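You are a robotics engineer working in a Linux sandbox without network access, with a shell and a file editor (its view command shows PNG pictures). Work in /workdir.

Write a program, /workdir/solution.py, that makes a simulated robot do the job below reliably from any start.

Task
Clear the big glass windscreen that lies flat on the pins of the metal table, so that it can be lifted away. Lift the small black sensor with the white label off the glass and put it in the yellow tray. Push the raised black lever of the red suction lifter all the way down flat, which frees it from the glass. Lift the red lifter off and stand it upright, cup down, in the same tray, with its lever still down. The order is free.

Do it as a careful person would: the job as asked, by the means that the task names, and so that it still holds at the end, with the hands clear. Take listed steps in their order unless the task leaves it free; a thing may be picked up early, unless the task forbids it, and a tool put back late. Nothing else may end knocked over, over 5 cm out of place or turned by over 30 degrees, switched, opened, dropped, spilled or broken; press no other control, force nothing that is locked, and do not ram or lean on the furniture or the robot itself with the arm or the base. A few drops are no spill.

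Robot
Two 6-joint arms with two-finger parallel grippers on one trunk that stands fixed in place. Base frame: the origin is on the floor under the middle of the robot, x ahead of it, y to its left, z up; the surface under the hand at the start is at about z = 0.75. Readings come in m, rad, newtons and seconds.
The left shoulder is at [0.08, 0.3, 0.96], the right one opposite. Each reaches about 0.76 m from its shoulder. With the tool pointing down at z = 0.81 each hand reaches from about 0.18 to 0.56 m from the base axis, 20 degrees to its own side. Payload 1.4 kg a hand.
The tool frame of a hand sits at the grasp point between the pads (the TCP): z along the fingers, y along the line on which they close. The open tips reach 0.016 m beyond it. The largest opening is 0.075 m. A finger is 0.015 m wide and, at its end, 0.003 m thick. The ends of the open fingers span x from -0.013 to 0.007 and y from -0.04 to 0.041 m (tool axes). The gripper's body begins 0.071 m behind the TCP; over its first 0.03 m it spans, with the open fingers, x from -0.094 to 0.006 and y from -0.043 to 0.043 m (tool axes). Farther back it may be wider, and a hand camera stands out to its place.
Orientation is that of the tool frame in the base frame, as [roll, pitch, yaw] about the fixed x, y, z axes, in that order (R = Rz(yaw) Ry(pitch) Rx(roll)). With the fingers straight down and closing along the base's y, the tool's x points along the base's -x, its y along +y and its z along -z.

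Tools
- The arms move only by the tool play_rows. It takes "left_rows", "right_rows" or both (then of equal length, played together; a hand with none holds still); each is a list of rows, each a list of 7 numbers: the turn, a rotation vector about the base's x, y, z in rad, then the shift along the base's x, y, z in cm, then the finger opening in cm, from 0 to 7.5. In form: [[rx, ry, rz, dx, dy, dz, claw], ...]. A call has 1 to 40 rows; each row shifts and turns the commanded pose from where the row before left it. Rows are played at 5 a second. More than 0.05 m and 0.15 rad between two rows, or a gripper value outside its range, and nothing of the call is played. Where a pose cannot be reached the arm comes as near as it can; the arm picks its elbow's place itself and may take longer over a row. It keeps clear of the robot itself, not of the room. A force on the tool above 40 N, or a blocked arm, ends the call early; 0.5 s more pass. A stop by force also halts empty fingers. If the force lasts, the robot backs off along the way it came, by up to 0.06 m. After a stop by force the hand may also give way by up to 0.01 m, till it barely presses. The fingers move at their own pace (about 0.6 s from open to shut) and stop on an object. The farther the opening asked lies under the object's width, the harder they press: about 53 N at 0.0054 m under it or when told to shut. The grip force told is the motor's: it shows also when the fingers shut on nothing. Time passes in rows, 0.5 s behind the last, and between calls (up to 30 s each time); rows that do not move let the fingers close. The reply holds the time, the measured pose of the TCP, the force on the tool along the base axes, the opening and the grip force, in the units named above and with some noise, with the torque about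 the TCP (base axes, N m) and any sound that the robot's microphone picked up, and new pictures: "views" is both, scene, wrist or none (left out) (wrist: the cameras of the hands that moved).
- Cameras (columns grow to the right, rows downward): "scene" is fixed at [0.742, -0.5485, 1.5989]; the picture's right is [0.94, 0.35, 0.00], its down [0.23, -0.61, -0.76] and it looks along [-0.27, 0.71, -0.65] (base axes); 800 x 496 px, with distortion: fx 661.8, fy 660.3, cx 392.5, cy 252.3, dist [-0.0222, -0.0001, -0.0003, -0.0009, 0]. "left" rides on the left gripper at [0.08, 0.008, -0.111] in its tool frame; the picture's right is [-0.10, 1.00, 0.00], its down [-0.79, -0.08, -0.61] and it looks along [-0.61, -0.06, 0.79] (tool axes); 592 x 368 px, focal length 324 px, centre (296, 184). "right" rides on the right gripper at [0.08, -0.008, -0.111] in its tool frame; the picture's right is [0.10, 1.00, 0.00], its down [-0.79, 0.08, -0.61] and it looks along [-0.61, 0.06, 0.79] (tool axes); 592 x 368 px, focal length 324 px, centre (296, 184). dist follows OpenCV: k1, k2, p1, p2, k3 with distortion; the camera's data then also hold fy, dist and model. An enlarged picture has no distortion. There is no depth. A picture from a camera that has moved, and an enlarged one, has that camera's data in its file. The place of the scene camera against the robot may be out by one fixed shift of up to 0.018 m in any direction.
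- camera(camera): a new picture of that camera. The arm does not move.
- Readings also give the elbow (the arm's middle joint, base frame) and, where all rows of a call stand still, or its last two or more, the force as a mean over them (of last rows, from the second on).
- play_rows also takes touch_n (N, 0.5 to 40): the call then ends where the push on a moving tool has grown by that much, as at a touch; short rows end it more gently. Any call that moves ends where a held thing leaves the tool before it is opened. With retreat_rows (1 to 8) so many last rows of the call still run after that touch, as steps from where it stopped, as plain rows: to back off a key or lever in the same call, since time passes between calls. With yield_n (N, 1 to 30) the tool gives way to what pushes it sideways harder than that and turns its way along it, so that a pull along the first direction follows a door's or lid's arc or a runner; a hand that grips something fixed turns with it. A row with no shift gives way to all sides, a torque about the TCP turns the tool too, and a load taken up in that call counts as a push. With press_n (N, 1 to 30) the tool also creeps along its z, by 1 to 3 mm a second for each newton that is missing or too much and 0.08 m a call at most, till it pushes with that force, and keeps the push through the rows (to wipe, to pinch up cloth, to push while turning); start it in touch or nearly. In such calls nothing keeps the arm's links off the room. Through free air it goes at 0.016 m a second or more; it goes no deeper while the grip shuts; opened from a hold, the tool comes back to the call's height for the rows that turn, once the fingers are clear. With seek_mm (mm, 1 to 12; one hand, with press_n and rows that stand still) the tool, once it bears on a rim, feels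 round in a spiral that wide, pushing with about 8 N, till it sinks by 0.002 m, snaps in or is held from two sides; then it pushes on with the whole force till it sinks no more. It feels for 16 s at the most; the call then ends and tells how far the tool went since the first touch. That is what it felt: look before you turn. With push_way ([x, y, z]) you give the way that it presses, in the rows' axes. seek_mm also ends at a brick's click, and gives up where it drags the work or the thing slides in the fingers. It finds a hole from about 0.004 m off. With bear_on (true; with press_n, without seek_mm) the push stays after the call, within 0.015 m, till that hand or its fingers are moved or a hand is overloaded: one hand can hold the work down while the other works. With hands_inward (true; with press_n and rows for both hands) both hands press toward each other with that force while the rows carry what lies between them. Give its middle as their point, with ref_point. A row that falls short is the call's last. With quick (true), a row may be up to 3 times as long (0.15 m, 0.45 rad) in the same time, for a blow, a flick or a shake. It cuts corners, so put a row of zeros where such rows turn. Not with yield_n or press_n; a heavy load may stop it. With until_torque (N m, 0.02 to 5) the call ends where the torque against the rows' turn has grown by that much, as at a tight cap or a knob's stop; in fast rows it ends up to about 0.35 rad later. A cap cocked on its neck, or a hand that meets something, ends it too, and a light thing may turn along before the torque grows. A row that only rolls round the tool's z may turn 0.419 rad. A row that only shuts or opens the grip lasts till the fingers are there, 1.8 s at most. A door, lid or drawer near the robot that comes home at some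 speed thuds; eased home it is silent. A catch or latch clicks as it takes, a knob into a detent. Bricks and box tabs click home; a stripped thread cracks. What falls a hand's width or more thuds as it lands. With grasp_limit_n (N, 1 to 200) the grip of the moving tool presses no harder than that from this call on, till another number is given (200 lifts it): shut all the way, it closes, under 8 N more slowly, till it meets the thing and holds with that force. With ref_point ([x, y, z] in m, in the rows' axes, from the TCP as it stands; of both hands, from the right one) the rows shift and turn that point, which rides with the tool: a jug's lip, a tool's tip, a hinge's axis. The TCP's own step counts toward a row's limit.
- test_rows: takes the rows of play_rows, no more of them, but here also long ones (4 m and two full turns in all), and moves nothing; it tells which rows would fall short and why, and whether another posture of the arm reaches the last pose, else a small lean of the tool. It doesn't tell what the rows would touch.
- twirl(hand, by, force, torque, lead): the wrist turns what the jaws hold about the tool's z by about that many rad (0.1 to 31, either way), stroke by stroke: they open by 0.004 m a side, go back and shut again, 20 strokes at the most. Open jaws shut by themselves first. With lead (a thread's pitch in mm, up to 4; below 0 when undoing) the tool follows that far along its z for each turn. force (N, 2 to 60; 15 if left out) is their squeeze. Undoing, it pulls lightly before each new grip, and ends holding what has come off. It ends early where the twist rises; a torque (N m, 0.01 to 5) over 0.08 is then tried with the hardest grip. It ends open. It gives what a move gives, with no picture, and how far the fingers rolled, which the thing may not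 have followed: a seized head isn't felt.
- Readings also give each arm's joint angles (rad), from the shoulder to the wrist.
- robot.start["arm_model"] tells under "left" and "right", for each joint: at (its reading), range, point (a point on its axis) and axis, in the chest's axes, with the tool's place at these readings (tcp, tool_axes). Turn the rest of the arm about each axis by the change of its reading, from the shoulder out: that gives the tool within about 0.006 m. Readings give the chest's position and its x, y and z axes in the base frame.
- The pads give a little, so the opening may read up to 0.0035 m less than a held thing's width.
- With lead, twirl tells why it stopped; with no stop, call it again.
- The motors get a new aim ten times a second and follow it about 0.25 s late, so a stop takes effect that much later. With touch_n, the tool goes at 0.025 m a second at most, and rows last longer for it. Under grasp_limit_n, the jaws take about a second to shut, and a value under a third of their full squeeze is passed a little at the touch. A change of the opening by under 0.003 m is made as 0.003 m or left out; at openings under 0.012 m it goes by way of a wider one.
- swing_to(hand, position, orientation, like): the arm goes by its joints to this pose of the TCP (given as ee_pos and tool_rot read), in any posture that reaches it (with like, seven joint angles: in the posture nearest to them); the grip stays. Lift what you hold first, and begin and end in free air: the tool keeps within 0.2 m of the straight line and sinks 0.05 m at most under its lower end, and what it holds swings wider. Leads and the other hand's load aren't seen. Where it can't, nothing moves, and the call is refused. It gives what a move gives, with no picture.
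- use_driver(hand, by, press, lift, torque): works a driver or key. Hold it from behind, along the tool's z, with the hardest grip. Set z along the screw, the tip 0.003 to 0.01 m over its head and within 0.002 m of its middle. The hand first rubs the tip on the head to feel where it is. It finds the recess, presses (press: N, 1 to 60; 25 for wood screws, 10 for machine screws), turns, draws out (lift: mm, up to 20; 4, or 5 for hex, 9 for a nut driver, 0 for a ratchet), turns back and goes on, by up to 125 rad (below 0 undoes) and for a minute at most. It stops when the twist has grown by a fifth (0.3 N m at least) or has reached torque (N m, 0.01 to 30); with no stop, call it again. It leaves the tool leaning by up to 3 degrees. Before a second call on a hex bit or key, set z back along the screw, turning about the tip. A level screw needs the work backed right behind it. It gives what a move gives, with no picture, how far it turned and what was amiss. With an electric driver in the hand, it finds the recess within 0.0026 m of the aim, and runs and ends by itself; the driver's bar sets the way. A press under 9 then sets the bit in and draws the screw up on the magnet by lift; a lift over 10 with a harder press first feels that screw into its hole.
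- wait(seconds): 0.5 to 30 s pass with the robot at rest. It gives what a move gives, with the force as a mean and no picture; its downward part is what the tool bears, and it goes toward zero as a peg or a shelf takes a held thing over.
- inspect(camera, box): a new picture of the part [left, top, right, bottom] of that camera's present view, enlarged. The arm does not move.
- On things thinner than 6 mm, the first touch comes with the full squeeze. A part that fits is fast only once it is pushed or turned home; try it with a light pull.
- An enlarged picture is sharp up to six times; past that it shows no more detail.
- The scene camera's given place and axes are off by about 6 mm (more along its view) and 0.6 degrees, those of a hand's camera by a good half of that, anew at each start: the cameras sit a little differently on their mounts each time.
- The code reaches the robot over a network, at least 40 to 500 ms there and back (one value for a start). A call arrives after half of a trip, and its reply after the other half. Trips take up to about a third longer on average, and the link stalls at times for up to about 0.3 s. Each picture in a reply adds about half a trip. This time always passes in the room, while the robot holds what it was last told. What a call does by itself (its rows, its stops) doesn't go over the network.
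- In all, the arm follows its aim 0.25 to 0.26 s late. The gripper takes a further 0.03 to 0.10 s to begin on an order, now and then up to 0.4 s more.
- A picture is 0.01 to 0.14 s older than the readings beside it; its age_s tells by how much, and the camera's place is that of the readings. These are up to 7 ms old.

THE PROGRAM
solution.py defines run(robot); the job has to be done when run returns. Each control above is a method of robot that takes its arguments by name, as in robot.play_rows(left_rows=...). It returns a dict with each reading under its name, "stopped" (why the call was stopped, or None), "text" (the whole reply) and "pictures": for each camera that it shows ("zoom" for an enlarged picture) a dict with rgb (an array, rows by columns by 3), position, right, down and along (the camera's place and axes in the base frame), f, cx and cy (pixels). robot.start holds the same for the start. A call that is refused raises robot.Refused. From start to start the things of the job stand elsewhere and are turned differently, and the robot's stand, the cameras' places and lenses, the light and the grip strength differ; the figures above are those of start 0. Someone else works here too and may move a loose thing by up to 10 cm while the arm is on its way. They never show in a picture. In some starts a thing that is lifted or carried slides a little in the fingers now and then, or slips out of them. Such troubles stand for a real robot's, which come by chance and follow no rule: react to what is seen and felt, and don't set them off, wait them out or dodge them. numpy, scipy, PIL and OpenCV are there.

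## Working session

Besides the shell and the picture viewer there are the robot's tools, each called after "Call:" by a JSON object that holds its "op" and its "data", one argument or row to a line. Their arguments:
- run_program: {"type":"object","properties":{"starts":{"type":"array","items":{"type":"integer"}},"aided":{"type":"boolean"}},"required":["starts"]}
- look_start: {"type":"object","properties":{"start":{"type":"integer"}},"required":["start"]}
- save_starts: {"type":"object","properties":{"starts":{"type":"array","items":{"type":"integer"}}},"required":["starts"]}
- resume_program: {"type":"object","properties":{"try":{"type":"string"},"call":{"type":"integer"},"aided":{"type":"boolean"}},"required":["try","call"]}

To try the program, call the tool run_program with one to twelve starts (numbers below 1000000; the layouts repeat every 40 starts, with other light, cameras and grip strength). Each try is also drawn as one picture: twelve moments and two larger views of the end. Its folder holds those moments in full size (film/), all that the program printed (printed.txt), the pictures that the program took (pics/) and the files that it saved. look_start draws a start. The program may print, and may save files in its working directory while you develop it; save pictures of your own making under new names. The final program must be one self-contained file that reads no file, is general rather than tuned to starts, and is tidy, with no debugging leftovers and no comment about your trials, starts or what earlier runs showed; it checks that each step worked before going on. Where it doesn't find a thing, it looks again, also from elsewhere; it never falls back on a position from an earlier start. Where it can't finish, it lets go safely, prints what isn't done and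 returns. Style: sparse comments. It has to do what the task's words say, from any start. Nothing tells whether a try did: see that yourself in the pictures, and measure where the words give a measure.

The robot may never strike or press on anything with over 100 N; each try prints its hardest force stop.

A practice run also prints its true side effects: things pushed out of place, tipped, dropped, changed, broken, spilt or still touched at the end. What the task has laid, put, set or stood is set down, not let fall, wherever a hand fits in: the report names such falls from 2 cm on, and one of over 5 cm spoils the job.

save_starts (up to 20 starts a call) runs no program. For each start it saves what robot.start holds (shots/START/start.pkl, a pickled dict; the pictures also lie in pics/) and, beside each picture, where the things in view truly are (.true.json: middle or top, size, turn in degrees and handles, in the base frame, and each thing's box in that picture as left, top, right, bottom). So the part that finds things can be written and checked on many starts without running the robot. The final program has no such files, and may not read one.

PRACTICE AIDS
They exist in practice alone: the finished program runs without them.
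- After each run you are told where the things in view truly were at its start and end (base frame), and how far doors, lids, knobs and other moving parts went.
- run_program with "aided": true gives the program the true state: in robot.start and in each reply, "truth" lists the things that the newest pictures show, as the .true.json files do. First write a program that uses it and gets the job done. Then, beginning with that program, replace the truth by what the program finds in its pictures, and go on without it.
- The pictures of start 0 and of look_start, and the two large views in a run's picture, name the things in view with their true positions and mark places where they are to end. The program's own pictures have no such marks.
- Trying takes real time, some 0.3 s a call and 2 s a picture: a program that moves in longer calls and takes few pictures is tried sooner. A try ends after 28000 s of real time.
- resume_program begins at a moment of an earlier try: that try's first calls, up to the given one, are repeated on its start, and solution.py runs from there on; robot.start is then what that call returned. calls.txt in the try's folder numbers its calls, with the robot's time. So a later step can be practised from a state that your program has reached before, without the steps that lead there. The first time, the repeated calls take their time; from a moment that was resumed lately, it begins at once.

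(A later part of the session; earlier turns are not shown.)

```bash
cd /workdir; mkdir -p dev; cat > dev/tab.py <<'E'
import pickle, json, os, numpy as np
np.set_printoptions(precision=3,suppress=True,linewidth=200)
for s in sorted(map(int,os.listdir('shots'))):
    if not os.path.exists(f'shots/{s}/start.pkl'): continue
    d=pickle.load(open(f'shots/{s}/start.pkl','rb'))
    t=json.load(open(f'shots/{s}/pics/000_scene.true.json'))['things']
    T={x['name']:x for x in t}
    p=d['pictures']['scene']
    print(s,'cam',p['position'],p['along'],p['f'],p['rgb'].shape,'L',d['left_ee_pos'],'R',d['right_ee_pos'],'chest',d['chest position'])
    for x in t:
        print('    ',{k:v for k,v in x.items() if k not in('moves','shut_open')})
E
python3 dev/tab.py | cut -c1-260 | head -150
```

```text
0 cam [ 0.742 -0.548  1.599] [-0.266  0.711 -0.65 ] 661.8 (496, 800, 3) L [0.3974, 0.2977, 0.884] R [0.3941, -0.3025, 0.8844] chest [-0.0, 0.0, 0.96]
     {'name': 'rain sensor', 'centre': [0.784, -0.043, 0.98], 'size': [0.046, 0.056, 0.022], 'yaw': 12.0, 'tilt': 4, 'foot_top_z': [0.966, 0.993], 'box': [567, 377, 614, 428]}
     {'name': 'kit tray', 'top': [0.369, 0.077, 0.754], 'size': [0.192, 0.152], 'yaw': -63.0}
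     {'name': 'red lifter lever', 'centre': [0.704, 0.106, 1.014], 'handles': [[0.682, 0.11, 1.046]], 'axis': [0.0, 1.0, -0.1], 'pivot': [0.72, 0.104, 0.992], 'now': 51.9, 'box': [527, 241, 553, 291]}
     {'name': 'suction lifter', 'centre': [0.72, 0.106, 1.005], 'size': [0.118, 0.118, 0.097], 'yaw': -90.0, 'tilt': 6, 'foot_top_z': [0.951, 1.059], 'handles': [[0.72, 0.109, 1.042]], 'box': [508, 233, 599, 346]}
     {'name': 'near stop roller', 'centre': [0.594, -0.19, 0.901], 'axis': [0.0, 0.0, 1.0], 'pivot': [0.594, -0.19, 0.812], 'now': 0.0, 'box': [356, 428, 415, 511]}
     {'name': 'kit tray', 'centre': [0.369, 0.077, 0.767], 'size': [0.2, 0.16, 0.035], 'yaw': -63.0, 'tilt': 0, 'foot_top_z': [0.75, 0.785], 'box': [264, 298, 371, 410]}
     {'name': 'far stop roller', 'centre': [0.594, -0.56, 0.901], 'axis': [0.0, 0.0, 1.0], 'pivot': [0.594, -0.56, 0.812], 'now': 0.0}
1 cam [0.599 0.547 1.554] [-0.215 -0.735 -0.643] 661.8 (496, 800, 3) L [0.3027, 0.3017, 0.8866] R [0.3992, -0.2997, 0.8847] chest [-0.0, -0.0, 0.9598]
     {'name': 'rain sensor', 'centre': [0.616, -0.092, 0.983], 'size': [0.046, 0.056, 0.022], 'yaw': 46.0, 'tilt': 2, 'foot_top_z': [0.97, 0.995], 'box': [212, 254, 267, 298]}
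     {'name': 'kit tray', 'top': [0.427, 0.05, 0.754], 'size': [0.192, 0.152], 'yaw': 15.0}
     {'name': 'red lifter lever', 'centre': [0.604, 0.106, 1.014], 'handles': [[0.582, 0.11, 1.046]], 'axis': [0.0, 1.0, -0.1], 'pivot': [0.62, 0.104, 0.992], 'now': 51.9, 'box': [261, 336, 297, 396]}
     {'name': 'suction lifter', 'centre': [0.62, 0.106, 1.005], 'size': [0.118, 0.118, 0.097], 'yaw': -90.0, 'tilt': 6, 'foot_top_z': [0.951, 1.059], 'handles': [[0.62, 0.109, 1.042]], 'box': [202, 315, 313, 461]}
     {'name': 'near stop roller', 'centre': [0.494, -0.19, 0.901], 'axis': [0.0, 0.0, 1.0], 'pivot': [0.494, -0.19, 0.812], 'now': 0.0, 'box': [297, 199, 347, 312]}
     {'name': 'far stop roller', 'centre': [0.494, -0.56, 0.901], 'axis': [0.0, 0.0, 1.0], 'pivot': [0.494, -0.56, 0.812], 'now': 0.0, 'box': [262, 85, 304, 182]}
     {'name': 'kit tray', 'centre': [0.427, 0.05, 0.767], 'size': [0.2, 0.16, 0.035], 'yaw': 15.0, 'tilt': 0, 'foot_top_z': [0.75, 0.785], 'box': [337, 359, 503, 511]}
2 cam [0.278 0.51  1.685] [ 0.122 -0.68  -0.723] 660.9 (496, 800, 3) L [0.3065, 0.3006, 0.8853] R [0.3061, -0.3002, 0.8848] chest [-0.0002, 0.0, 0.96]
     {'name': 'rain sensor', 'centre': [0.689, -0.125, 0.982], 'size': [0.046, 0.056, 0.022], 'yaw': 113.0, 'tilt': 4, 'foot_top_z': [0.969, 0.995], 'box': [177, 217, 218, 252]}
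     {'name': 'kit tray', 'top': [0.306, 0.012, 0.754], 'size': [0.192, 0.152], 'yaw': -8.0}
     {'name': 'red lifter lever', 'centre': [0.554, 0.056, 1.014], 'handles': [[0.532, 0.06, 1.046]], 'axis': [0.0, 1.0, -0.1], 'pivot': [0.57, 0.054, 0.992], 'now': 51.9, 'box': [220, 305, 260, 352]}
     {'name': 'suction lifter', 'centre': [0.57, 0.056, 1.005], 'size': [0.118, 0.118, 0.097], 'yaw': -90.0, 'tilt': 6, 'foot_top_z': [0.951, 1.059], 'handles': [[0.57, 0.059, 1.042]], 'box': [189, 275, 280, 393]}
     {'name': 'near stop roller', 'centre': [0.444, -0.24, 0.901], 'axis': [0.0, 0.0, 1.0], 'pivot': [0.444, -0.24, 0.812], 'now': 0.0, 'box': [353, 190, 392, 289]}
     {'name': 'kit tray', 'centre': [0.306, 0.012, 0.767], 'size': [0.2, 0.16, 0.035], 'yaw': -8.0, 'tilt': 0, 'foot_top_z': [0.75, 0.785], 'box': [352, 366, 506, 464]}
     {'name': 'far stop roller', 'centre': [0.444, -0.61, 0.901], 'axis': [0.0, 0.0, 1.0], 'pivot': [0.444, -0.61, 0.812], 'now': 0.0, 'box': [395, 70, 427, 155]}
3 cam [0.674 0.529 1.559] [-0.316 -0.795 -0.517] 623.2 (496, 800, 3) L [0.3974, 0.2993, 0.8863] R [0.161, -0.5404, 0.9863] chest [0.0001, -0.0001, 0.9601]
     {'name': 'rain sensor', 'centre': [0.498, -0.595, 0.984], 'size': [0.046, 0.056, 0.022], 'yaw': 113.0, 'tilt': 2, 'foot_top_z': [0.971, 0.996], 'box': [258, 194, 293, 218]}
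     {'name': 'kit tray', 'top': [0.338, -0.165, 0.754], 'size': [0.192, 0.152], 'yaw': 37.0}
     {'name': 'red lifter lever', 'centre': [0.573, -0.352, 1.014], 'handles': [[0.56, -0.334, 1.046]], 'axis': [0.7, 0.7, -0.1], 'pivot': [0.583, -0.365, 0.992], 'now': 51.9, 'box': [244, 239, 277, 280]}
     {'name': 'suction lifter', 'centre': [0.584, -0.364, 1.005], 'size': [0.118, 0.118, 0.097], 'yaw': -135.0, 'tilt': 6, 'foot_top_z': [0.951, 1.059], 'handles': [[0.586, -0.361, 1.042]], 'box': [222, 222, 292, 310]}
     {'name': 'near stop roller', 'centre': [0.286, -0.484, 0.901], 'axis': [0.0, 0.0, 1.0], 'pivot': [0.286, -0.484, 0.812], 'now': 0.0, 'box': [378, 203, 410, 291]}
     {'name': 'far stop roller', 'centre': [0.024, -0.745, 0.901], 'axis': [0.0, 0.0, 1.0], 'pivot': [0.024, -0.745, 0.812], 'now': 0.0, 'box': [441, 140, 468, 215]}
4 cam [0.734 0.303 1.744] [-0.424 -0.531 -0.733] 531.7 (496, 800, 3) L [0.3971, 0.3005, 0.8853] R [0.3031, -0.302, 0.8843] chest [0.0, -0.0, 0.96]
     {'name': 'rain sensor', 'centre': [0.413, -0.598, 0.984], 'size': [0.046, 0.056, 0.022], 'yaw': -34.0, 'tilt': 2, 'foot_top_z': [0.972, 0.997], 'box': [236, 168, 260, 192]}
     {'name': 'kit tray', 'top': [0.395, -0.04, 0.754], 'size': [0.192, 0.152], 'yaw': -51.0}
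     {'name': 'red lifter lever', 'centre': [0.503, -0.352, 1.014], 'handles': [[0.489, -0.334, 1.046]], 'axis': [0.7, 0.7, -0.1], 'pivot': [0.512, -0.365, 0.992], 'now': 51.9, 'box': [254, 235, 281, 270]}
     {'name': 'suction lifter', 'centre': [0.513, -0.364, 1.005], 'size': [0.118, 0.118, 0.097], 'yaw': -135.0, 'tilt': 6, 'foot_top_z': [0.951, 1.059], 'handles': [[0.516, -0.361, 1.042]], 'box': [233, 216, 295, 297]}
     {'name': 'kit tray', 'centre': [0.395, -0.04, 0.767], 'size': [0.2, 0.16, 0.035], 'yaw': -51.0, 'tilt': 0, 'foot_top_z': [0.75, 0.785], 'box': [356, 357, 471, 455]}
5 cam [-0.128 -0.797  1.635] [ 0.503  0.666 -0.551] 661.8 (496, 800, 3) L [0.3065, 0.2982, 0.8852] R [0.3061, -0.3004, 0.8848] chest [-0.0, -0.0, 0.96]
     {'name': 'rain sensor', 'centre': [0.674, -0.148, 0.983], 'size': [0.046, 0.056, 0.022], 'yaw': 49.0, 'tilt': 2, 'foot_top_z': [0.97, 0.995], 'box': [507, 226, 541, 247]}
     {'name': 'kit tray', 'top': [0.429, 0.039, 0.754], 'size': [0.192, 0.152], 'yaw': 49.0}
     {'name': 'red lifter lever', 'centre': [0.604, 0.056, 1.014], 'handles': [[0.582, 0.06, 1.046]], 'axis': [0.0, 1.0, -0.1], 'pivot': [0.62, 0.054, 0.992], 'now': 51.9, 'box': [406, 172, 438, 204]}
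     {'name': 'suction lifter', 'centre': [0.62, 0.056, 1.005], 'size': [0.118, 0.118, 0.097], 'yaw': -90.0, 'tilt': 6, 'foot_top_z': [0.951, 1.059], 'handles': [[0.62, 0.059, 1.042]], 'box': [401, 162, 460, 227]}
     {'name': 'near stop roller', 'centre': [0.494, -0.24, 0.901], 'axis': [0.0, 0.0, 1.0], 'pivot': [0.494, -0.24, 0.812], 'now': 0.0, 'box': [465, 313, 505, 386]}
     {'name': 'kit tray', 'centre': [0.429, 0.039, 0.767], 'size': [0.2, 0.16, 0.035], 'yaw': 49.0, 'tilt': 0, 'foot_top_z': [0.75, 0.785], 'box': [310, 290, 401, 369]}
     {'name': 'far stop roller', 'centre': [0.494, -0.61, 0.901], 'axis': [0.0, 0.0, 1.0], 'pivot': [0.494, -0.61, 0.812], 'now': 0.0, 'box': [645, 424, 725, 510]}
     {'name': 'glass feeler', 'centre': [0.74, 0.37, 0.88], 'axis': [0.0, 0.0, -1.0], 'now': 0.0108, 'box': [382, 164, 386, 180]}
6 cam [ 0.684 -0.78   1.869] [-0.188  0.686 -0.703] 661.8 (496, 800, 3) L [0.3045, 0.3019, 0.8879] R [0.3982, -0.3008, 0.8845] chest [-0.0001, -0.0001, 0.9599]
     {'name': 'rain sensor', 'centre': [0.711, -0.119, 0.984], 'size': [0.046, 0.056, 0.022], 'yaw': 31.0, 'tilt': 2, 'foot_top_z': [0.971, 0.996], 'box': [494, 339, 533, 376]}
     {'name': 'kit tray', 'top': [0.296, 0.306, 0.754], 'size': [0.192, 0.152], 'yaw': 21.0}
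     {'name': 'red lifter lever', 'centre': [0.604, 0.106, 1.014], 'handles': [[0.582, 0.11, 1.046]], 'axis': [0.0, 1.0, -0.1], 'pivot': [0.62, 0.104, 0.992], 'now': 51.9, 'box': [459, 214, 487, 256]}
     {'name': 'suction lifter', 'centre': [0.62, 0.106, 1.005], 'size': [0.118, 0.118, 0.097], 'yaw': -90.0, 'tilt': 6, 'foot_top_z': [0.951, 1.059], 'handles': [[0.62, 0.109, 1.042]], 'box': [449, 207, 512, 286]}
     {'name': 'kit tray', 'centre': [0.296, 0.306, 0.767], 'size': [0.2, 0.16, 0.035], 'yaw': 21.0, 'tilt': 0, 'foot_top_z': [0.75, 0.785], 'box': [312, 205, 400, 266]}
     {'name': 'near stop roller', 'centre': [0.494, -0.19, 0.901], 'axis': [0.0, 0.0, 1.0], 'pivot': [0.494, -0.19, 0.812], 'now': 0.0, 'box': [353, 347, 392, 434]}
8 cam [ 1.337 -0.392  1.556] [-0.812  0.368 -0.453] 661.8 (496, 800, 3) L [0.3993, 0.2997, 0.8854] R [0.3975, -0.3031, 0.8846] chest [-0.0, -0.0, 0.9598]
     {'name': 'rain sensor', 'centre': [0.637, -0.07, 0.981], 'size': [0.046, 0.056, 0.022], 'yaw': 150.0, 'tilt': 4, 'foot_top_z': [0.968, 0.995], 'box': [376, 344, 417, 375]}
     {'name': 'red lifter lever', 'centre': [0.654, 0.106, 1.014], 'handles': [[0.632, 0.11, 1.046]], 'axis': [0.0, 1.0, -0.1], 'pivot': [0.67, 0.104, 0.992], 'now': 51.9, 'box': [495, 284, 526, 344]}
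     {'name': 'suction lifter', 'centre': [0.67, 0.106, 1.005], 'size': [0.118, 0.118, 0.097], 'yaw': -90.0, 'tilt': 6, 'foot_top_z': [0.951, 1.059], 'handles': [[0.67, 0.109, 1.042]], 'box': [471, 295, 555, 379]}
     {'name': 'near stop roller', 'centre': [0.544, -0.19, 0.901], 'axis': [0.0, 0.0, 1.0], 'pivot': [0.544, -0.19, 0.812], 'now': 0.0, 'box': [276, 330, 323, 446]}
     {'name': 'kit tray', 'centre': [0.393, 0.033, 0.767], 'size': [0.2, 0.16, 0.035], 'yaw': 79.0, 'tilt': 0, 'foot_top_z': [0.75, 0.785], 'box': [335, 333, 453, 408]}
     {'name': 'far stop roller', 'centre': [0.544, -0.56, 0.901], 'axis': [0.0, 0.0, 1.0], 'pivot': [0.544, -0.56, 0.812], 'now': 0.0, 'box': [-10, 395, 74, 510]}
     {'name': 'glass feeler', 'centre': [0.79, 0.42, 0.88], 'axis': [0.0, 0.0, -1.0], 'now': 0.0108, 'box': [712, 373, 723, 395]}
9 cam [0.536 0.579 1.591] [-0.126 -0.748 -0.651] 661.8 (496, 800, 3) L [0.3068, 0.3011, 0.8848] R [0.3966, -0.3026, 0.8843] chest [0.0001, -0.0001, 0.9599]
     {'name': 'rain sensor', 'centre': [0.673, -0.112, 0.983], 'size': [0.046, 0.056, 0.022], 'yaw': -76.0, 'tilt': 2, 'foot_top_z': [0.971, 0.996], 'box': [179, 254, 228, 294]}
     {'name': 'kit tray', 'top': [0.347, -0.077, 0.754], 'size': [0.192, 0.152], 'yaw': -76.0}
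     {'name': 'red lifter lever', 'centre': [0.604, 0.106, 1.014], 'handles': [[0.582, 0.11, 1.046]], 'axis': [0.0, 1.0, -0.1], 'pivot': [0.62, 0.104, 0.992], 'now': 51.9, 'box': [244, 343, 278, 408]}
     {'name': 'suction lifter', 'centre': [0.62, 0.106, 1.005], 'size': [0.118, 0.118, 0.097], 'yaw': -90.0, 'tilt': 6, 'foot_top_z': [0.951, 1.059], 'handles': [[0.62, 0.109, 1.042]], 'box': [192, 319, 297, 456]}
     {'name': 'near stop roller', 'centre': [0.494, -0.19, 0.901], 'axis': [0.0, 0.0, 1.0], 'pivot': [0.494, -0.19, 0.812], 'now': 0.0, 'box': [309, 212, 355, 320]}
     {'name': 'kit tray', 'centre': [0.347, -0.077, 0.767], 'size': [0.2, 0.16, 0.035], 'yaw': -76.0, 'tilt': 0, 'foot_top_z': [0.75, 0.785], 'box': [368, 306, 512, 437]}
     {'name': 'far stop roller', 'centre': [0.494, -0.56, 0.901], 'axis': [0.0, 0.0, 1.0], 'pivot': [0.494, -0.56, 0.812], 'now': 0.0, 'box': [296, 97, 332, 190]}
10 cam [0.724 0.528 1.657] [-0.243 -0.667 -0.704] 661.8 (496, 800, 3) L [0.3978, 0.3014, 0.8858] R [0.3974, -0.3013, 0.8849] chest [-0.0, -0.0001, 0.9601]
     {'name': 'rain sensor', 'centre': [0.775, -0.146, 0.983], 'size': [0.046, 0.056, 0.022], 'yaw': 123.0, 'tilt': 2, 'foot_top_z': [0.97, 0.995], 'box': [156, 260, 209, 305]}
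     {'name': 'kit tray', 'top': [0.349, -0.053, 0.754], 'size': [0.192, 0.152], 'yaw': -87.0}
     {'name': 'red lifter lever', 'centre': [0.654, 0.056, 1.014], 'handles': [[0.632, 0.06, 1.046]], 'axis': [0.0, 1.0, -0.1], 'pivot': [0.67, 0.054, 0.992], 'now': 51.9, 'box': [286, 320, 335, 383]}
     {'name': 'suction lifter', 'centre': [0.67, 0.056, 1.005], 'size': [0.118, 0.118, 0.097], 'yaw': -90.0, 'tilt': 6, 'foot_top_z': [0.951, 1.059], 'handles': [[0.67, 0.059, 1.042]], 'box': [248, 303, 346, 429]}
     {'name': 'near stop roller', 'centre': [0.544, -0.24, 0.901], 'axis': [0.0, 0.0, 1.0], 'pivot': [0.544, -0.24, 0.812], 'now': 0.0, 'box': [307, 187, 352, 289]}
     {'name': 'kit tray', 'centre': [0.349, -0.053, 0.767], 'size': [0.2, 0.16, 0.035], 'yaw': -87.0, 'tilt': 0, 'foot_top_z': [0.75, 0.785], 'box': [414, 282, 556, 409]}
     {'name': 'far stop roller', 'centre': [0.544, -0.61, 0.901], 'axis': [0.0, 0.0, 1.0], 'pivot': [0.544, -0.61, 0.812], 'now': 0.0, 'box': [255, 74, 297, 164]}
11 cam [ 0.407 -0.647  1.543] [ 0.046  0.827 -0.561] 661.8 (496, 800, 3) L [0.3062, 0.2999, 0.8859] R [0.3981, -0.2998, 0.8853] chest [0.0001, -0.0001, 0.9599]
     {'name': 'rain sensor', 'centre': [0.636, -0.149, 0.985], 'size': [0.046, 0.056, 0.022], 'yaw': 173.0, 'tilt': 2, 'foot_top_z': [0.973, 0.997], 'box': [560, 383, 612, 431]}
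     {'name': 'kit tray', 'top': [0.364, 0.184, 0.754], 'size': [0.192, 0.152], 'yaw': 158.0}
     {'name': 'red lifter lever', 'centre': [0.604, 0.106, 1.014], 'handles': [[0.582, 0.11, 1.046]], 'axis': [0.0, 1.0, -0.1], 'pivot': [0.62, 0.104, 0.992], 'now': 51.9, 'box': [490, 226, 525, 281]}
     {'name': 'suction lifter', 'centre': [0.62, 0.106, 1.005], 'size': [0.118, 0.118, 0.097], 'yaw': -90.0, 'tilt': 6, 'foot_top_z': [0.951, 1.059], 'handles': [[0.62, 0.109, 1.042]], 'box': [478, 214, 561, 314]}
     {'name': 'near stop roller', 'centre': [0.494, -0.19, 0.901], 'axis': [0.0, 0.0, 1.0], 'pivot': [0.494, -0.19, 0.812], 'now': 0.0, 'box': [460, 419, 493, 499]}
     {'name': 'kit tray', 'centre': [0.364, 0.184, 0.767], 'size': [0.2, 0.16, 0.035], 'yaw': 158.0, 'tilt': 0, 'foot_top_z': [0.75, 0.785], 'box': [288, 309, 417, 374]}
12 cam [0.017 0.427 1.519] [ 0.601 -0.56  -0.57 ] 554.1 (496, 800, 3) L [0.3972, 0.2978, 0.8866] R [0.4, -0.2999, 0.8858] chest [0.0, -0.0, 0.9601]
     {'name': 'rain sensor', 'centre': [0.698, -0.09, 0.982], 'size': [0.046, 0.056, 0.022], 'yaw': 139.0, 'tilt': 2, 'foot_top_z': [0.97, 0.995], 'box': [329, 209, 362, 232]}
     {'name': 'kit tray', 'top': [0.439, -0.052, 0.754], 'size': [0.192, 0.152], 'yaw': 59.0}
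     {'name': 'red lifter lever', 'centre': [0.654, 0.106, 1.014], 'handles': [[0.632, 0.11, 1.046]], 'axis': [0.0, 1.0, -0.1], 'pivot': [0.67, 0.104, 0.992], 'now': 51.9, 'box': [249, 242, 277, 277]}
     {'name': 'suction lifter', 'centre': [0.67, 0.106, 1.005], 'size': [0.118, 0.118, 0.097], 'yaw': -90.0, 'tilt': 6, 'foot_top_z': [0.951, 1.059], 'handles': [[0.67, 0.109, 1.042]], 'box': [217, 220, 302, 310]}
     {'name': 'near stop roller', 'centre': [0.544, -0.19, 0.901], 'axis': [0.0, 0.0, 1.0], 'pivot': [0.544, -0.19, 0.812], 'now': 0.0, 'box': [426, 222, 464, 317]}
     {'name': 'kit tray', 'centre': [0.439, -0.052, 0.767], 'size': [0.2, 0.16, 0.035], 'yaw': 59.0, 'tilt': 0, 'foot_top_z': [0.75, 0.785], 'box': [390, 345, 503, 437]}
     {'name': 'far stop roller', 'centre': [0.544, -0.56, 0.901], 'axis': [0.0, 0.0, 1.0], 'pivot': [0.544, -0.56, 0.812], 'now': 0.0, 'box': [545, 168, 579, 237]}
     {'name': 'glass feeler', 'centre': [0.79, 0.42, 0.88], 'axis': [0.0, 0.0, -1.0], 'now': 0.0108, 'box': [43, 367, 54, 387]}
13 cam [ 0.354 -0.657  1.51 ] [ 0.14   0.879 -0.456] 661.8 (496, 800, 3) L [0.3024, 0.3019, 0.8912] R [0.397, -0.2994, 0.8841] chest [-0.0001, -0.0002, 0.9598]
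     {'name': 'rain sensor', 'centre': [0.737, 0.063, 0.979], 'size': [0.046, 0.056, 0.022], 'yaw': -111.0, 'tilt': 4, 'foot_top_z': [0.966, 0.992], 'box': [562, 316, 606, 348]}
     {'name': 'kit tray', 'top': [0.403, 0.262, 0.754], 'size': [0.192, 0.152], 'yaw': -7.0}
     {'name': 'red lifter lever', 'centre': [0.604, 0.206, 1.014], 'handles': [[0.582, 0.21, 1.046]], 'axis': [0.0, 1.0, -0.1], 'pivot': [0.62, 0.204, 0.992], 'now': 51.9, 'box': [446, 238, 478, 288]}
     {'name': 'suction lifter', 'centre': [0.62, 0.206, 1.005], 'size': [0.118, 0.118, 0.097], 'yaw': -90.0, 'tilt': 6, 'foot_top_z': [0.951, 1.059], 'handles': [[0.62, 0.209, 1.042]], 'box': [437, 229, 513, 317]}
     {'name': 'kit tray', 'centre': [0.403, 0.262, 0.767], 'size': [0.2, 0.16, 0.035], 'yaw': -7.0, 'tilt': 0, 'foot_top_z': [0.75, 0.785], 'box': [278, 347, 396, 404]}
     {'name': 'far stop roller', 'centre': [0.494, -0.46, 0.901], 'axis': [0.0, 0.0, 1.0], 'pivot': [0.494, -0.46, 0.812], 'now': 0.0}
     {'name': 'near stop roller', 'centre': [0.494, -0.09, 0.901], 'axis': [0.0, 0.0, 1.0], 'pivot': [0.494, -0.09, 0.812], 'now': 0.0, 'box': [409, 401, 462, 449]}
14 cam [0.228 0.487 1.655] [ 0.261 -0.583 -0.77 ] 438.1 (496, 800, 3) L [0.3077, 0.2999, 0.8842] R [0.3962, -0.3028, 0.884] chest [-0.0001, 0.0001, 0.9599]
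     {'name': 'rain sensor', 'centre': [0.74, -0.12, 0.984], 'size': [0.046, 0.056, 0.022], 'yaw': -125.0, 'tilt': 2, 'foot_top_z': [0.971, 0.996], 'box': [286, 167, 314, 192]}
     {'name': 'kit tray', 'top': [0.387, 0.025, 0.754], 'size': [0.192, 0.152], 'yaw': 39.0}
     {'name': 'red lifter lever', 'centre': [0.604, 0.106, 1.014], 'handles': [[0.582, 0.11, 1.046]], 'axis': [0.0, 1.0, -0.1], 'pivot': [0.62, 0.104, 0.992], 'now': 51.9, 'box': [282, 246, 308, 273]}
     {'name': 'suction lifter', 'centre': [0.62, 0.106, 1.005], 'size': [0.118, 0.118, 0.097], 'yaw': -90.0, 'tilt': 6, 'foot_top_z': [0.951, 1.059], 'handles': [[0.62, 0.109, 1.042]], 'box': [261, 222, 324, 300]}
     {'name': 'near stop roller', 'centre': [0.494, -0.19, 0.901], 'axis': [0.0, 0.0, 1.0], 'pivot': [0.494, -0.19, 0.812], 'now': 0.0, 'box': [397, 180, 425, 250]}
     {'name': 'far stop roller', 'centre': [0.494, -0.56, 0.901], 'axis': [0.0, 0.0, 1.0], 'pivot': [0.494, -0.56, 0.812], 'now': 0.0}
     {'name': 'kit tray', 'centre': [0.387, 0.025, 0.767], 'size': [0.2, 0.16, 0.035], 'yaw': 39.0, 'tilt': 0, 'foot_top_z': [0.75, 0.785], 'box': [364, 293, 468, 362]}
15 cam [ 0.33  -0.501  1.676] [ 0.242  0.669 -0.703] 661.8 (496, 800, 3) L [0.3983, 0.302, 0.8854] R [0.3975, -0.2975, 0.8845] chest [-0.0, 0.0, 0.96]
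     {'name': 'rain sensor', 'centre': [0.72, -0.096, 0.985], 'size': [0.046, 0.056, 0.022], 'yaw': 116.0, 'tilt': 2, 'foot_top_z': [0.972, 0.997], 'box': [529, 324, 582, 373]}
     {'name': 'kit tray', 'top': [0.473, 0.181, 0.754], 'size': [0.192, 0.152], 'yaw': -43.0}
     {'name': 'red lifter lever', 'centre': [0.654, 0.156, 1.014], 'handles': [[0.632, 0.16, 1.046]], 'axis': [0.0, 1.0, -0.1], 'pivot': [0.67, 0.154, 0.992], 'now': 51.9, 'box': [411, 195, 450, 239]}
     {'name': 'suction lifter', 'centre': [0.67, 0.156, 1.005], 'size': [0.118, 0.118, 0.097], 'yaw': -90.0, 'tilt': 6, 'foot_top_z': [0.951, 1.059], 'handles': [[0.67, 0.159, 1.042]], 'box': [404, 176, 481, 272]}
     {'name': 'kit tray', 'centre': [0.473, 0.181, 0.767], 'size': [0.2, 0.16, 0.035], 'yaw': -43.0, 'tilt': 0, 'foot_top_z': [0.75, 0.785], 'box': [247, 287, 393, 401]}
     {'name': 'near stop roller', 'centre': [0.544, -0.14, 0.901], 'axis': [0.0, 0.0, 1.0], 'pivot': [0.544, -0.14, 0.812], 'now': 0.0, 'box': [414, 394, 470, 501]}
     {'name': 'far stop roller', 'centre': [0.544, -0.51, 0.901], 'axis': [0.0, 0.0, 1.0], 'pivot': [0.544, -0.51, 0.812], 'now': 0.0}
     {'name': 'glass feeler', 'centre': [0.79, 0.47, 0.88], 'axis': [0.0, 0.0, -1.0], 'now': 0.0108, 'box': [429, 143, 434, 162]}
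16 cam [ 0.205 -0.424  1.648] [ 0.32   0.534 -0.783] 458.5 (496, 800, 3) L [0.3976, 0.2986, 0.8856] R [0.3968, -0.3028, 0.8846] chest [0.0, -0.0, 0.9601]
     {'name': 'rain sensor', 'centre': [0.726, -0.014, 0.981], 'size': [0.046, 0.056, 0.022], 'yaw': 70.0, 'tilt': 4, 'foot_top_z': [0.968, 0.994], 'box': [495, 202, 530, 227]}
     {'name': 'kit tray', 'top': [0.411, 0.037, 0.754], 'size': [0.192, 0.152], 'yaw': -2.0}
     {'name': 'red lifter lever', 'centre': [0.654, 0.156, 1.014], 'handles': [[0.632, 0.16, 1.046]], 'axis': [0.0, 1.0, -0.1], 'pivot': [0.67, 0.154, 0.992], 'now': 51.9, 'box': [419, 148, 448, 178]}
     {'name': 'suction lifter', 'centre': [0.67, 0.156, 1.005], 'size': [0.118, 0.118, 0.097], 'yaw': -90.0, 'tilt': 6, 'foot_top_z': [0.951, 1.059], 'handles': [[0.67, 0.159, 1.042]], 'box': [413, 133, 468, 202]}
     {'name': 'near stop roller', 'centre': [0.544, -0.14, 0.901], 'axis': [0.0, 0.0, 1.0], 'pivot': [0.544, -0.14, 0.812], 'now': 0.0, 'box': [450, 285, 497, 361]}
     {'name': 'far stop roller', 'centre': [0.544, -0.51, 0.901], 'axis': [0.0, 0.0, 1.0], 'pivot': [0.544, -0.51, 0.812], 'now': 0.0, 'box': [590, 484, 677, 511]}
     {'name': 'kit tray', 'centre': [0.411, 0.037, 0.767], 'size': [0.2, 0.16, 0.035], 'yaw': -2.0, 'tilt': 0, 'foot_top_z': [0.75, 0.785], 'box': [307, 274, 421, 373]}
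     {'name': 'glass feeler', 'centre': [0.79, 0.47, 0.88], 'axis': [0.0, 0.0, -1.0], 'now': 0.0108, 'box': [406, 111, 409, 125]}
17 cam [0.895 0.291 1.66 ] [-0.567 -0.582 -0.583] 661.8 (496, 800, 3) L [0.3968, 0.2991, 0.886] R [0.1581, -0.537, 0.9869] chest [-0.0001, 0.0, 0.9598]
     {'name': 'rain sensor', 'centre': [0.461, -0.607, 0.983], 'size': [0.046, 0.056, 0.022], 'yaw': 92.0, 'tilt': 2, 'foot_top_z': [0.97, 0.996], 'box': [191, 240, 232, 271]}
     {'name': 'kit tray', 'top': [0.217, -0.251, 0.754], 'size': [0.192, 0.152], 'yaw': 152.0}
     {'name': 'red lifter lever', 'centre': [0.538, -0.388, 1.014], 'handles': [[0.525, -0.37, 1.046]], 'axis': [0.7, 0.7, -0.1], 'pivot': [0.547, -0.4, 0.992], 'now': 51.9, 'box': [231, 295, 263, 344]}
     {'name': 'suction lifter', 'centre': [0.548, -0.399, 1.005], 'size': [0.118, 0.118, 0.097], 'yaw': -135.0, 'tilt': 6, 'foot_top_z': [0.951, 1.059], 'handles': [[0.551, -0.397, 1.042]], 'box': [198, 276, 278, 379]}
     {'name': 'near stop roller', 'centre': [0.25, -0.519, 0.901], 'axis': [0.0, 0.0, 1.0], 'pivot': [0.25, -0.519, 0.812], 'now': 0.0, 'box': [318, 218, 355, 309]}
     {'name': 'far stop roller', 'centre': [-0.011, -0.781, 0.901], 'axis': [0.0, 0.0, 1.0], 'pivot': [-0.011, -0.781, 0.812], 'now': 0.0, 'box': [337, 138, 362, 209]}
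     {'name': 'kit tray', 'centre': [0.217, -0.251, 0.767], 'size': [0.2, 0.16, 0.035], 'yaw': 152.0, 'tilt': 0, 'foot_top_z': [0.75, 0.785], 'box': [387, 339, 517, 425]}
18 cam [-0.223  0.634  1.741] [ 0.586 -0.553 -0.592] 661.8 (496, 800, 3) L [0.3993, 0.2968, 0.9005] R [0.3971, -0.3009, 0.8833] chest [0.0, -0.0, 0.9599]
     {'name': 'rain sensor', 'centre': [0.665, -0.066, 0.984], 'size': [0.046, 0.056, 0.022], 'yaw': -28.0, 'tilt': 2, 'foot_top_z': [0.971, 0.996], 'box': [318, 212, 349, 235]}
     {'name': 'kit tray', 'top': [0.364, -0.087, 0.754], 'size': [0.192, 0.152], 'yaw': -93.0}
     {'name': 'red lifter lever', 'centre': [0.654, 0.156, 1.014], 'handles': [[0.632, 0.16, 1.046]], 'axis': [0.0, 1.0, -0.1], 'pivot': [0.67, 0.154, 0.992], 'now': 51.9, 'box': [230, 243, 254, 271]}
     {'name': 'suction lifter', 'centre': [0.67, 0.156, 1.005], 'size': [0.118, 0.118, 0.097], 'yaw': -90.0, 'tilt': 6, 'foot_top_z': [0.951, 1.059], 'handles': [[0.67, 0.159, 1.042]], 'box': [204, 223, 275, 285]}
     {'name': 'near stop roller', 'centre': [0.544, -0.14, 0.901], 'axis': [0.0, 0.0, 1.0], 'pivot': [0.544, -0.14, 0.812], 'now': 0.0, 'box': [385, 224, 416, 308]}
     {'name': 'kit tray', 'centre': [0.364, -0.087, 0.767], 'size': [0.2, 0.16, 0.035], 'yaw': -93.0, 'tilt': 0, 'foot_top_z': [0.75, 0.785], 'box': [395, 324, 504, 423]}
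     {'name': 'far stop roller', 'centre': [0.544, -0.51, 0.901], 'axis': [0.0, 0.0, 1.0], 'pivot': [0.544, -0.51, 0.812], 'now': 0.0, 'box': [500, 173, 528, 232]}
19 cam [ 0.573 -0.61   1.64 ] [-0.114  0.673 -0.731] 661.8 (496, 800, 3) L [0.3997, 0.3, 0.8855] R [0.3073, -0.2998, 0.8846] chest [-0.0001, 0.0, 0.9598]
     {'name': 'rain sensor', 'centre': [0.748, -0.179, 0.982], 'size': [0.046, 0.056, 0.022], 'yaw': 18.0, 'tilt': 2, 'foot_top_z': [0.97, 0.994], 'box': [581, 375, 638, 427]}
     {'name': 'kit tray', 'top': [0.32, -0.093, 0.754], 'size': [0.192, 0.152], 'yaw': -112.0}
     {'name': 'red lifter lever', 'centre': [0.604, 0.006, 1.014], 'handles': [[0.582, 0.01, 1.046]], 'axis': [0.0, 1.0, -0.1], 'pivot': [0.62, 0.004, 0.992], 'now': 51.9, 'box': [475, 214, 502, 270]}
     {'name': 'suction lifter', 'centre': [0.62, 0.006, 1.005], 'size': [0.118, 0.118, 0.097], 'yaw': -90.0, 'tilt': 6, 'foot_top_z': [0.951, 1.059], 'handles': [[0.62, 0.009, 1.042]], 'box': [459, 201, 546, 314]}
     {'name': 'near stop roller', 'centre': [0.494, -0.29, 0.901], 'axis': [0.0, 0.0, 1.0], 'pivot': [0.494, -0.29, 0.812], 'now': 0.0, 'box': [340, 425, 399, 511]}
     {'name': 'kit tray', 'centre': [0.32, -0.093, 0.767], 'size': [0.2, 0.16, 0.035], 'yaw': -112.0, 'tilt': 0, 'foot_top_z': [0.75, 0.785], 'box': [249, 311, 362, 461]}Traceback (most recent call last):
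  File "/workdir/dev/tab.py", line 9, in <module>
    print(s,'cam',p['position'],p['along'],p['f'],p['rgb'].shape,'L',d['left_ee_pos'],'R',d['right_ee_pos'],'chest',d['chest position'])
    ~~~~~^^^^^^^^^^^^^^^^^^^^^^^^^^^^^^^^^^^^^^^^^^^^^^^^^^^^^^^^^^^^^^^^^^^^^^^^^^^^^^^^^^^^^^^^^^^^^^^^^^^^^^^^^^^^^^^^^^^^^^^^^^^^^^^
BrokenPipeError: [Errno 32] Broken pipe
```

```bash
cd /workdir; cat > dev/tab.py <<'E'
import pickle, json, os, numpy as np
from PIL import Image, ImageDraw
np.set_printoptions(precision=3,suppress=True,linewidth=200)
S=[]
for s in sorted(map(int,os.listdir('shots'))):
    if not os.path.exists(f'shots/{s}/start.pkl'): continue
    d=pickle.load(open(f'shots/{s}/start.pkl','rb'))
    T={}
    for c in ('left','right','scene'):
        for x in json.load(open(f'shots/{s}/pics/000_{c}.true.json'))['things']:
            T[x['name']+('_t' if 'top' in x else '')]=x
    g=lambda n,k: T.get(n,{}).get(k)
    tr=g('kit tray_t','top') or g('kit tray','centre')
    print(s,'Lif',g('suction lifter','centre'),g('suction lifter','yaw'),'S',g('rain sensor','centre'),g('rain sensor','yaw'),'T',tr[:2] if tr else None,g('kit tray_t','yaw'),'L',np.round(d['left_ee_pos'],2),'R',np.round(d['right_ee_pos'],2), set(T)-{'kit tray','kit tray_t','suction lifter','rain sensor','red lifter lever','near stop roller','far stop roller','glass feeler'} or '')
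    S.append((s,d['pictures']['scene']['rgb']))
for k in range(0,len(S),12):
    im=Image.new('RGB',(533*3,330*4))
    for i,(s,r) in enumerate(S[k:k+12]):
        a=Image.fromarray(r).resize((533,330),Image.LANCZOS); ImageDraw.Draw(a).text((5,5),str(s),fill=(0,255,0),font_size=20)
        im.paste(a,(533*(i%3),330*(i//3)))
    im.save(f'dev/sheet{k//12}.png')
E
python3 dev/tab.py
```

```text
0 Lif [0.72, 0.106, 1.005] -90.0 S [0.784, -0.043, 0.98] 12.0 T [0.369, 0.077] -63.0 L [0.4  0.3  0.88] R [ 0.39 -0.3   0.88] 
1 Lif [0.62, 0.106, 1.005] -90.0 S [0.616, -0.092, 0.983] 46.0 T [0.427, 0.05] 15.0 L [0.3  0.3  0.89] R [ 0.4  -0.3   0.88] 
2 Lif [0.57, 0.056, 1.005] -90.0 S [0.689, -0.125, 0.982] 113.0 T [0.306, 0.012] -8.0 L [0.31 0.3  0.89] R [ 0.31 -0.3   0.88] 
3 Lif [0.584, -0.364, 1.005] -135.0 S [0.498, -0.595, 0.984] 113.0 T [0.338, -0.165] 37.0 L [0.4  0.3  0.89] R [ 0.16 -0.54  0.99] 
4 Lif [0.513, -0.364, 1.005] -135.0 S [0.413, -0.598, 0.984] -34.0 T [0.395, -0.04] -51.0 L [0.4  0.3  0.89] R [ 0.3  -0.3   0.88] 
5 Lif [0.62, 0.056, 1.005] -90.0 S [0.674, -0.148, 0.983] 49.0 T [0.429, 0.039] 49.0 L [0.31 0.3  0.89] R [ 0.31 -0.3   0.88] 
6 Lif [0.62, 0.106, 1.005] -90.0 S [0.711, -0.119, 0.984] 31.0 T [0.296, 0.306] 21.0 L [0.3  0.3  0.89] R [ 0.4  -0.3   0.88] 
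8 Lif [0.67, 0.106, 1.005] -90.0 S [0.637, -0.07, 0.981] 150.0 T [0.393, 0.033] None L [0.4  0.3  0.89] R [ 0.4  -0.3   0.88] 
9 Lif [0.62, 0.106, 1.005] -90.0 S [0.673, -0.112, 0.983] -76.0 T [0.347, -0.077] -76.0 L [0.31 0.3  0.88] R [ 0.4  -0.3   0.88] 
10 Lif [0.67, 0.056, 1.005] -90.0 S [0.775, -0.146, 0.983] 123.0 T [0.349, -0.053] -87.0 L [0.4  0.3  0.89] R [ 0.4  -0.3   0.88] 
11 Lif [0.62, 0.106, 1.005] -90.0 S [0.636, -0.149, 0.985] 173.0 T [0.364, 0.184] 158.0 L [0.31 0.3  0.89] R [ 0.4  -0.3   0.89] 
12 Lif [0.67, 0.106, 1.005] -90.0 S [0.698, -0.09, 0.982] 139.0 T [0.439, -0.052] 59.0 L [0.4  0.3  0.89] R [ 0.4  -0.3   0.89] 
13 Lif [0.62, 0.206, 1.005] -90.0 S [0.737, 0.063, 0.979] -111.0 T [0.403, 0.262] -7.0 L [0.3  0.3  0.89] R [ 0.4  -0.3   0.88] 
14 Lif [0.62, 0.106, 1.005] -90.0 S [0.74, -0.12, 0.984] -125.0 T [0.387, 0.025] 39.0 L [0.31 0.3  0.88] R [ 0.4  -0.3   0.88] 
15 Lif [0.67, 0.156, 1.005] -90.0 S [0.72, -0.096, 0.985] 116.0 T [0.473, 0.181] -43.0 L [0.4  0.3  0.89] R [ 0.4  -0.3   0.88] 
16 Lif [0.67, 0.156, 1.005] -90.0 S [0.726, -0.014, 0.981] 70.0 T [0.411, 0.037] -2.0 L [0.4  0.3  0.89] R [ 0.4  -0.3   0.88] 
17 Lif [0.548, -0.399, 1.005] -135.0 S [0.461, -0.607, 0.983] 92.0 T [0.217, -0.251] 152.0 L [0.4  0.3  0.89] R [ 0.16 -0.54  0.99] 
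18 Lif [0.67, 0.156, 1.005] -90.0 S [0.665, -0.066, 0.984] -28.0 T [0.364, -0.087] -93.0 L [0.4 0.3 0.9] R [ 0.4  -0.3   0.88] 
19 Lif [0.62, 0.006, 1.005] -90.0 S [0.748, -0.179, 0.982] 18.0 T [0.32, -0.093] -112.0 L [0.4  0.3  0.89] R [ 0.31 -0.3   0.88] 
20 Lif [0.62, 0.006, 1.005] -90.0 S [0.694, -0.126, 0.978] 102.0 T [0.298, -0.07] None L [0.4  0.3  0.89] R [ 0.31 -0.3   0.88] 
21 Lif [0.72, 0.106, 1.005] -90.0 S [0.665, -0.111, 0.983] -140.0 T [0.391, -0.076] 140.0 L [0.4  0.3  0.89] R [ 0.39 -0.3   0.88] 
22 Lif [0.67, 0.056, 1.005] -90.0 S [0.622, -0.155, 0.983] -171.0 T [0.408, -0.145] 167.0 L [0.4  0.3  0.89] R [ 0.4  -0.3   0.89] 
23 Lif [0.62, 0.106, 1.005] -90.0 S [0.695, -0.133, 0.984] -78.0 T [0.333, -0.101] -4.0 L [0.31 0.3  0.89] R [ 0.4  -0.3   0.88] 
24 Lif [0.548, -0.399, 1.005] -135.0 S [0.471, -0.527, 0.979] 112.0 T [0.267, -0.19] -145.0 L [0.4  0.3  0.88] R [ 0.16 -0.54  0.99] 
25 Lif [0.67, 0.106, 1.005] -90.0 S [0.628, -0.148, 0.985] -12.0 T [0.444, 0.148] 170.0 L [0.4  0.3  0.88] R [ 0.4  -0.3   0.88] 
26 Lif [0.62, 0.106, 1.005] -90.0 S [0.712, -0.084, 0.982] 7.0 T [0.336, 0.139] 160.0 L [0.31 0.3  0.89] R [ 0.4  -0.3   0.88] 
27 Lif [0.67, 0.156, 1.005] -90.0 S [0.767, 0.001, 0.98] -5.0 T [0.355, 0.179] -115.0 L [0.4  0.3  0.88] R [ 0.4  -0.3   0.88] 
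28 Lif [0.67, 0.156, 1.005] -90.0 S [0.676, -0.063, 0.983] -114.0 T [0.463, 0.106] -130.0 L [0.39 0.3  0.89] R [ 0.4  -0.3   0.88] 
29 Lif [0.62, 0.006, 1.005] -90.0 S [0.656, -0.175, 0.982] 103.0 T [0.333, 0.074] -82.0 L [0.4  0.3  0.88] R [ 0.31 -0.3   0.88] 
30 Lif [0.67, 0.056, 1.005] -90.0 S [0.666, -0.147, 0.983] -44.0 T [0.336, -0.026] None L [0.4  0.3  0.89] R [ 0.4  -0.3   0.89] 
31 Lif [0.57, 0.056, 1.005] -90.0 S [0.674, -0.157, 0.983] -120.0 T [0.286, -0.042] -90.0 L [0.3  0.3  0.89] R [ 0.31 -0.3   0.88] 
32 Lif [0.62, 0.056, 1.005] -90.0 S [0.606, -0.171, 0.984] 57.0 T [0.44, 0.043] -98.0 L [0.3  0.3  0.88] R [ 0.3  -0.3   0.88] 
33 Lif [0.62, 0.106, 1.005] -90.0 S [0.654, -0.053, 0.98] -127.0 T [0.338, 0.077] -5.0 L [0.31 0.3  0.88] R [ 0.4  -0.3   0.88] 
34 Lif [0.67, 0.156, 1.005] -90.0 S [0.774, 0.028, 0.978] 74.0 T [0.366, 0.103] -9.0 L [0.4  0.3  0.89] R [ 0.4  -0.3   0.88] 
35 Lif [0.725, -0.152, 1.005] -135.0 S [0.582, -0.355, 0.985] 36.0 T [0.532, 0.124] -117.0 L [0.31 0.3  1.03] R [ 0.24 -0.46  1.03] 
36 Lif [0.57, 0.056, 1.005] -90.0 S [0.613, -0.157, 0.983] -59.0 T [0.3, 0.102] 78.0 L [0.31 0.3  0.88] R [ 0.31 -0.3   0.88] 
37 Lif [0.67, 0.156, 1.005] -90.0 S [0.672, 0.003, 0.98] -128.0 T [0.323, 0.126] 168.0 L [0.4  0.3  0.88] R [ 0.4  -0.3   0.88] 
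38 Lif [0.62, 0.106, 1.005] -90.0 S [0.708, -0.107, 0.983] -104.0 T [0.305, -0.118] -5.0 L [0.31 0.3  0.88] R [ 0.4  -0.3   0.88] 
39 Lif [0.67, 0.056, 1.005] -90.0 S [0.773, -0.189, 0.985] 112.0 T [0.339, 0.136] 99.0 L [0.4  0.3  0.89] R [ 0.4  -0.3   0.89] 
```

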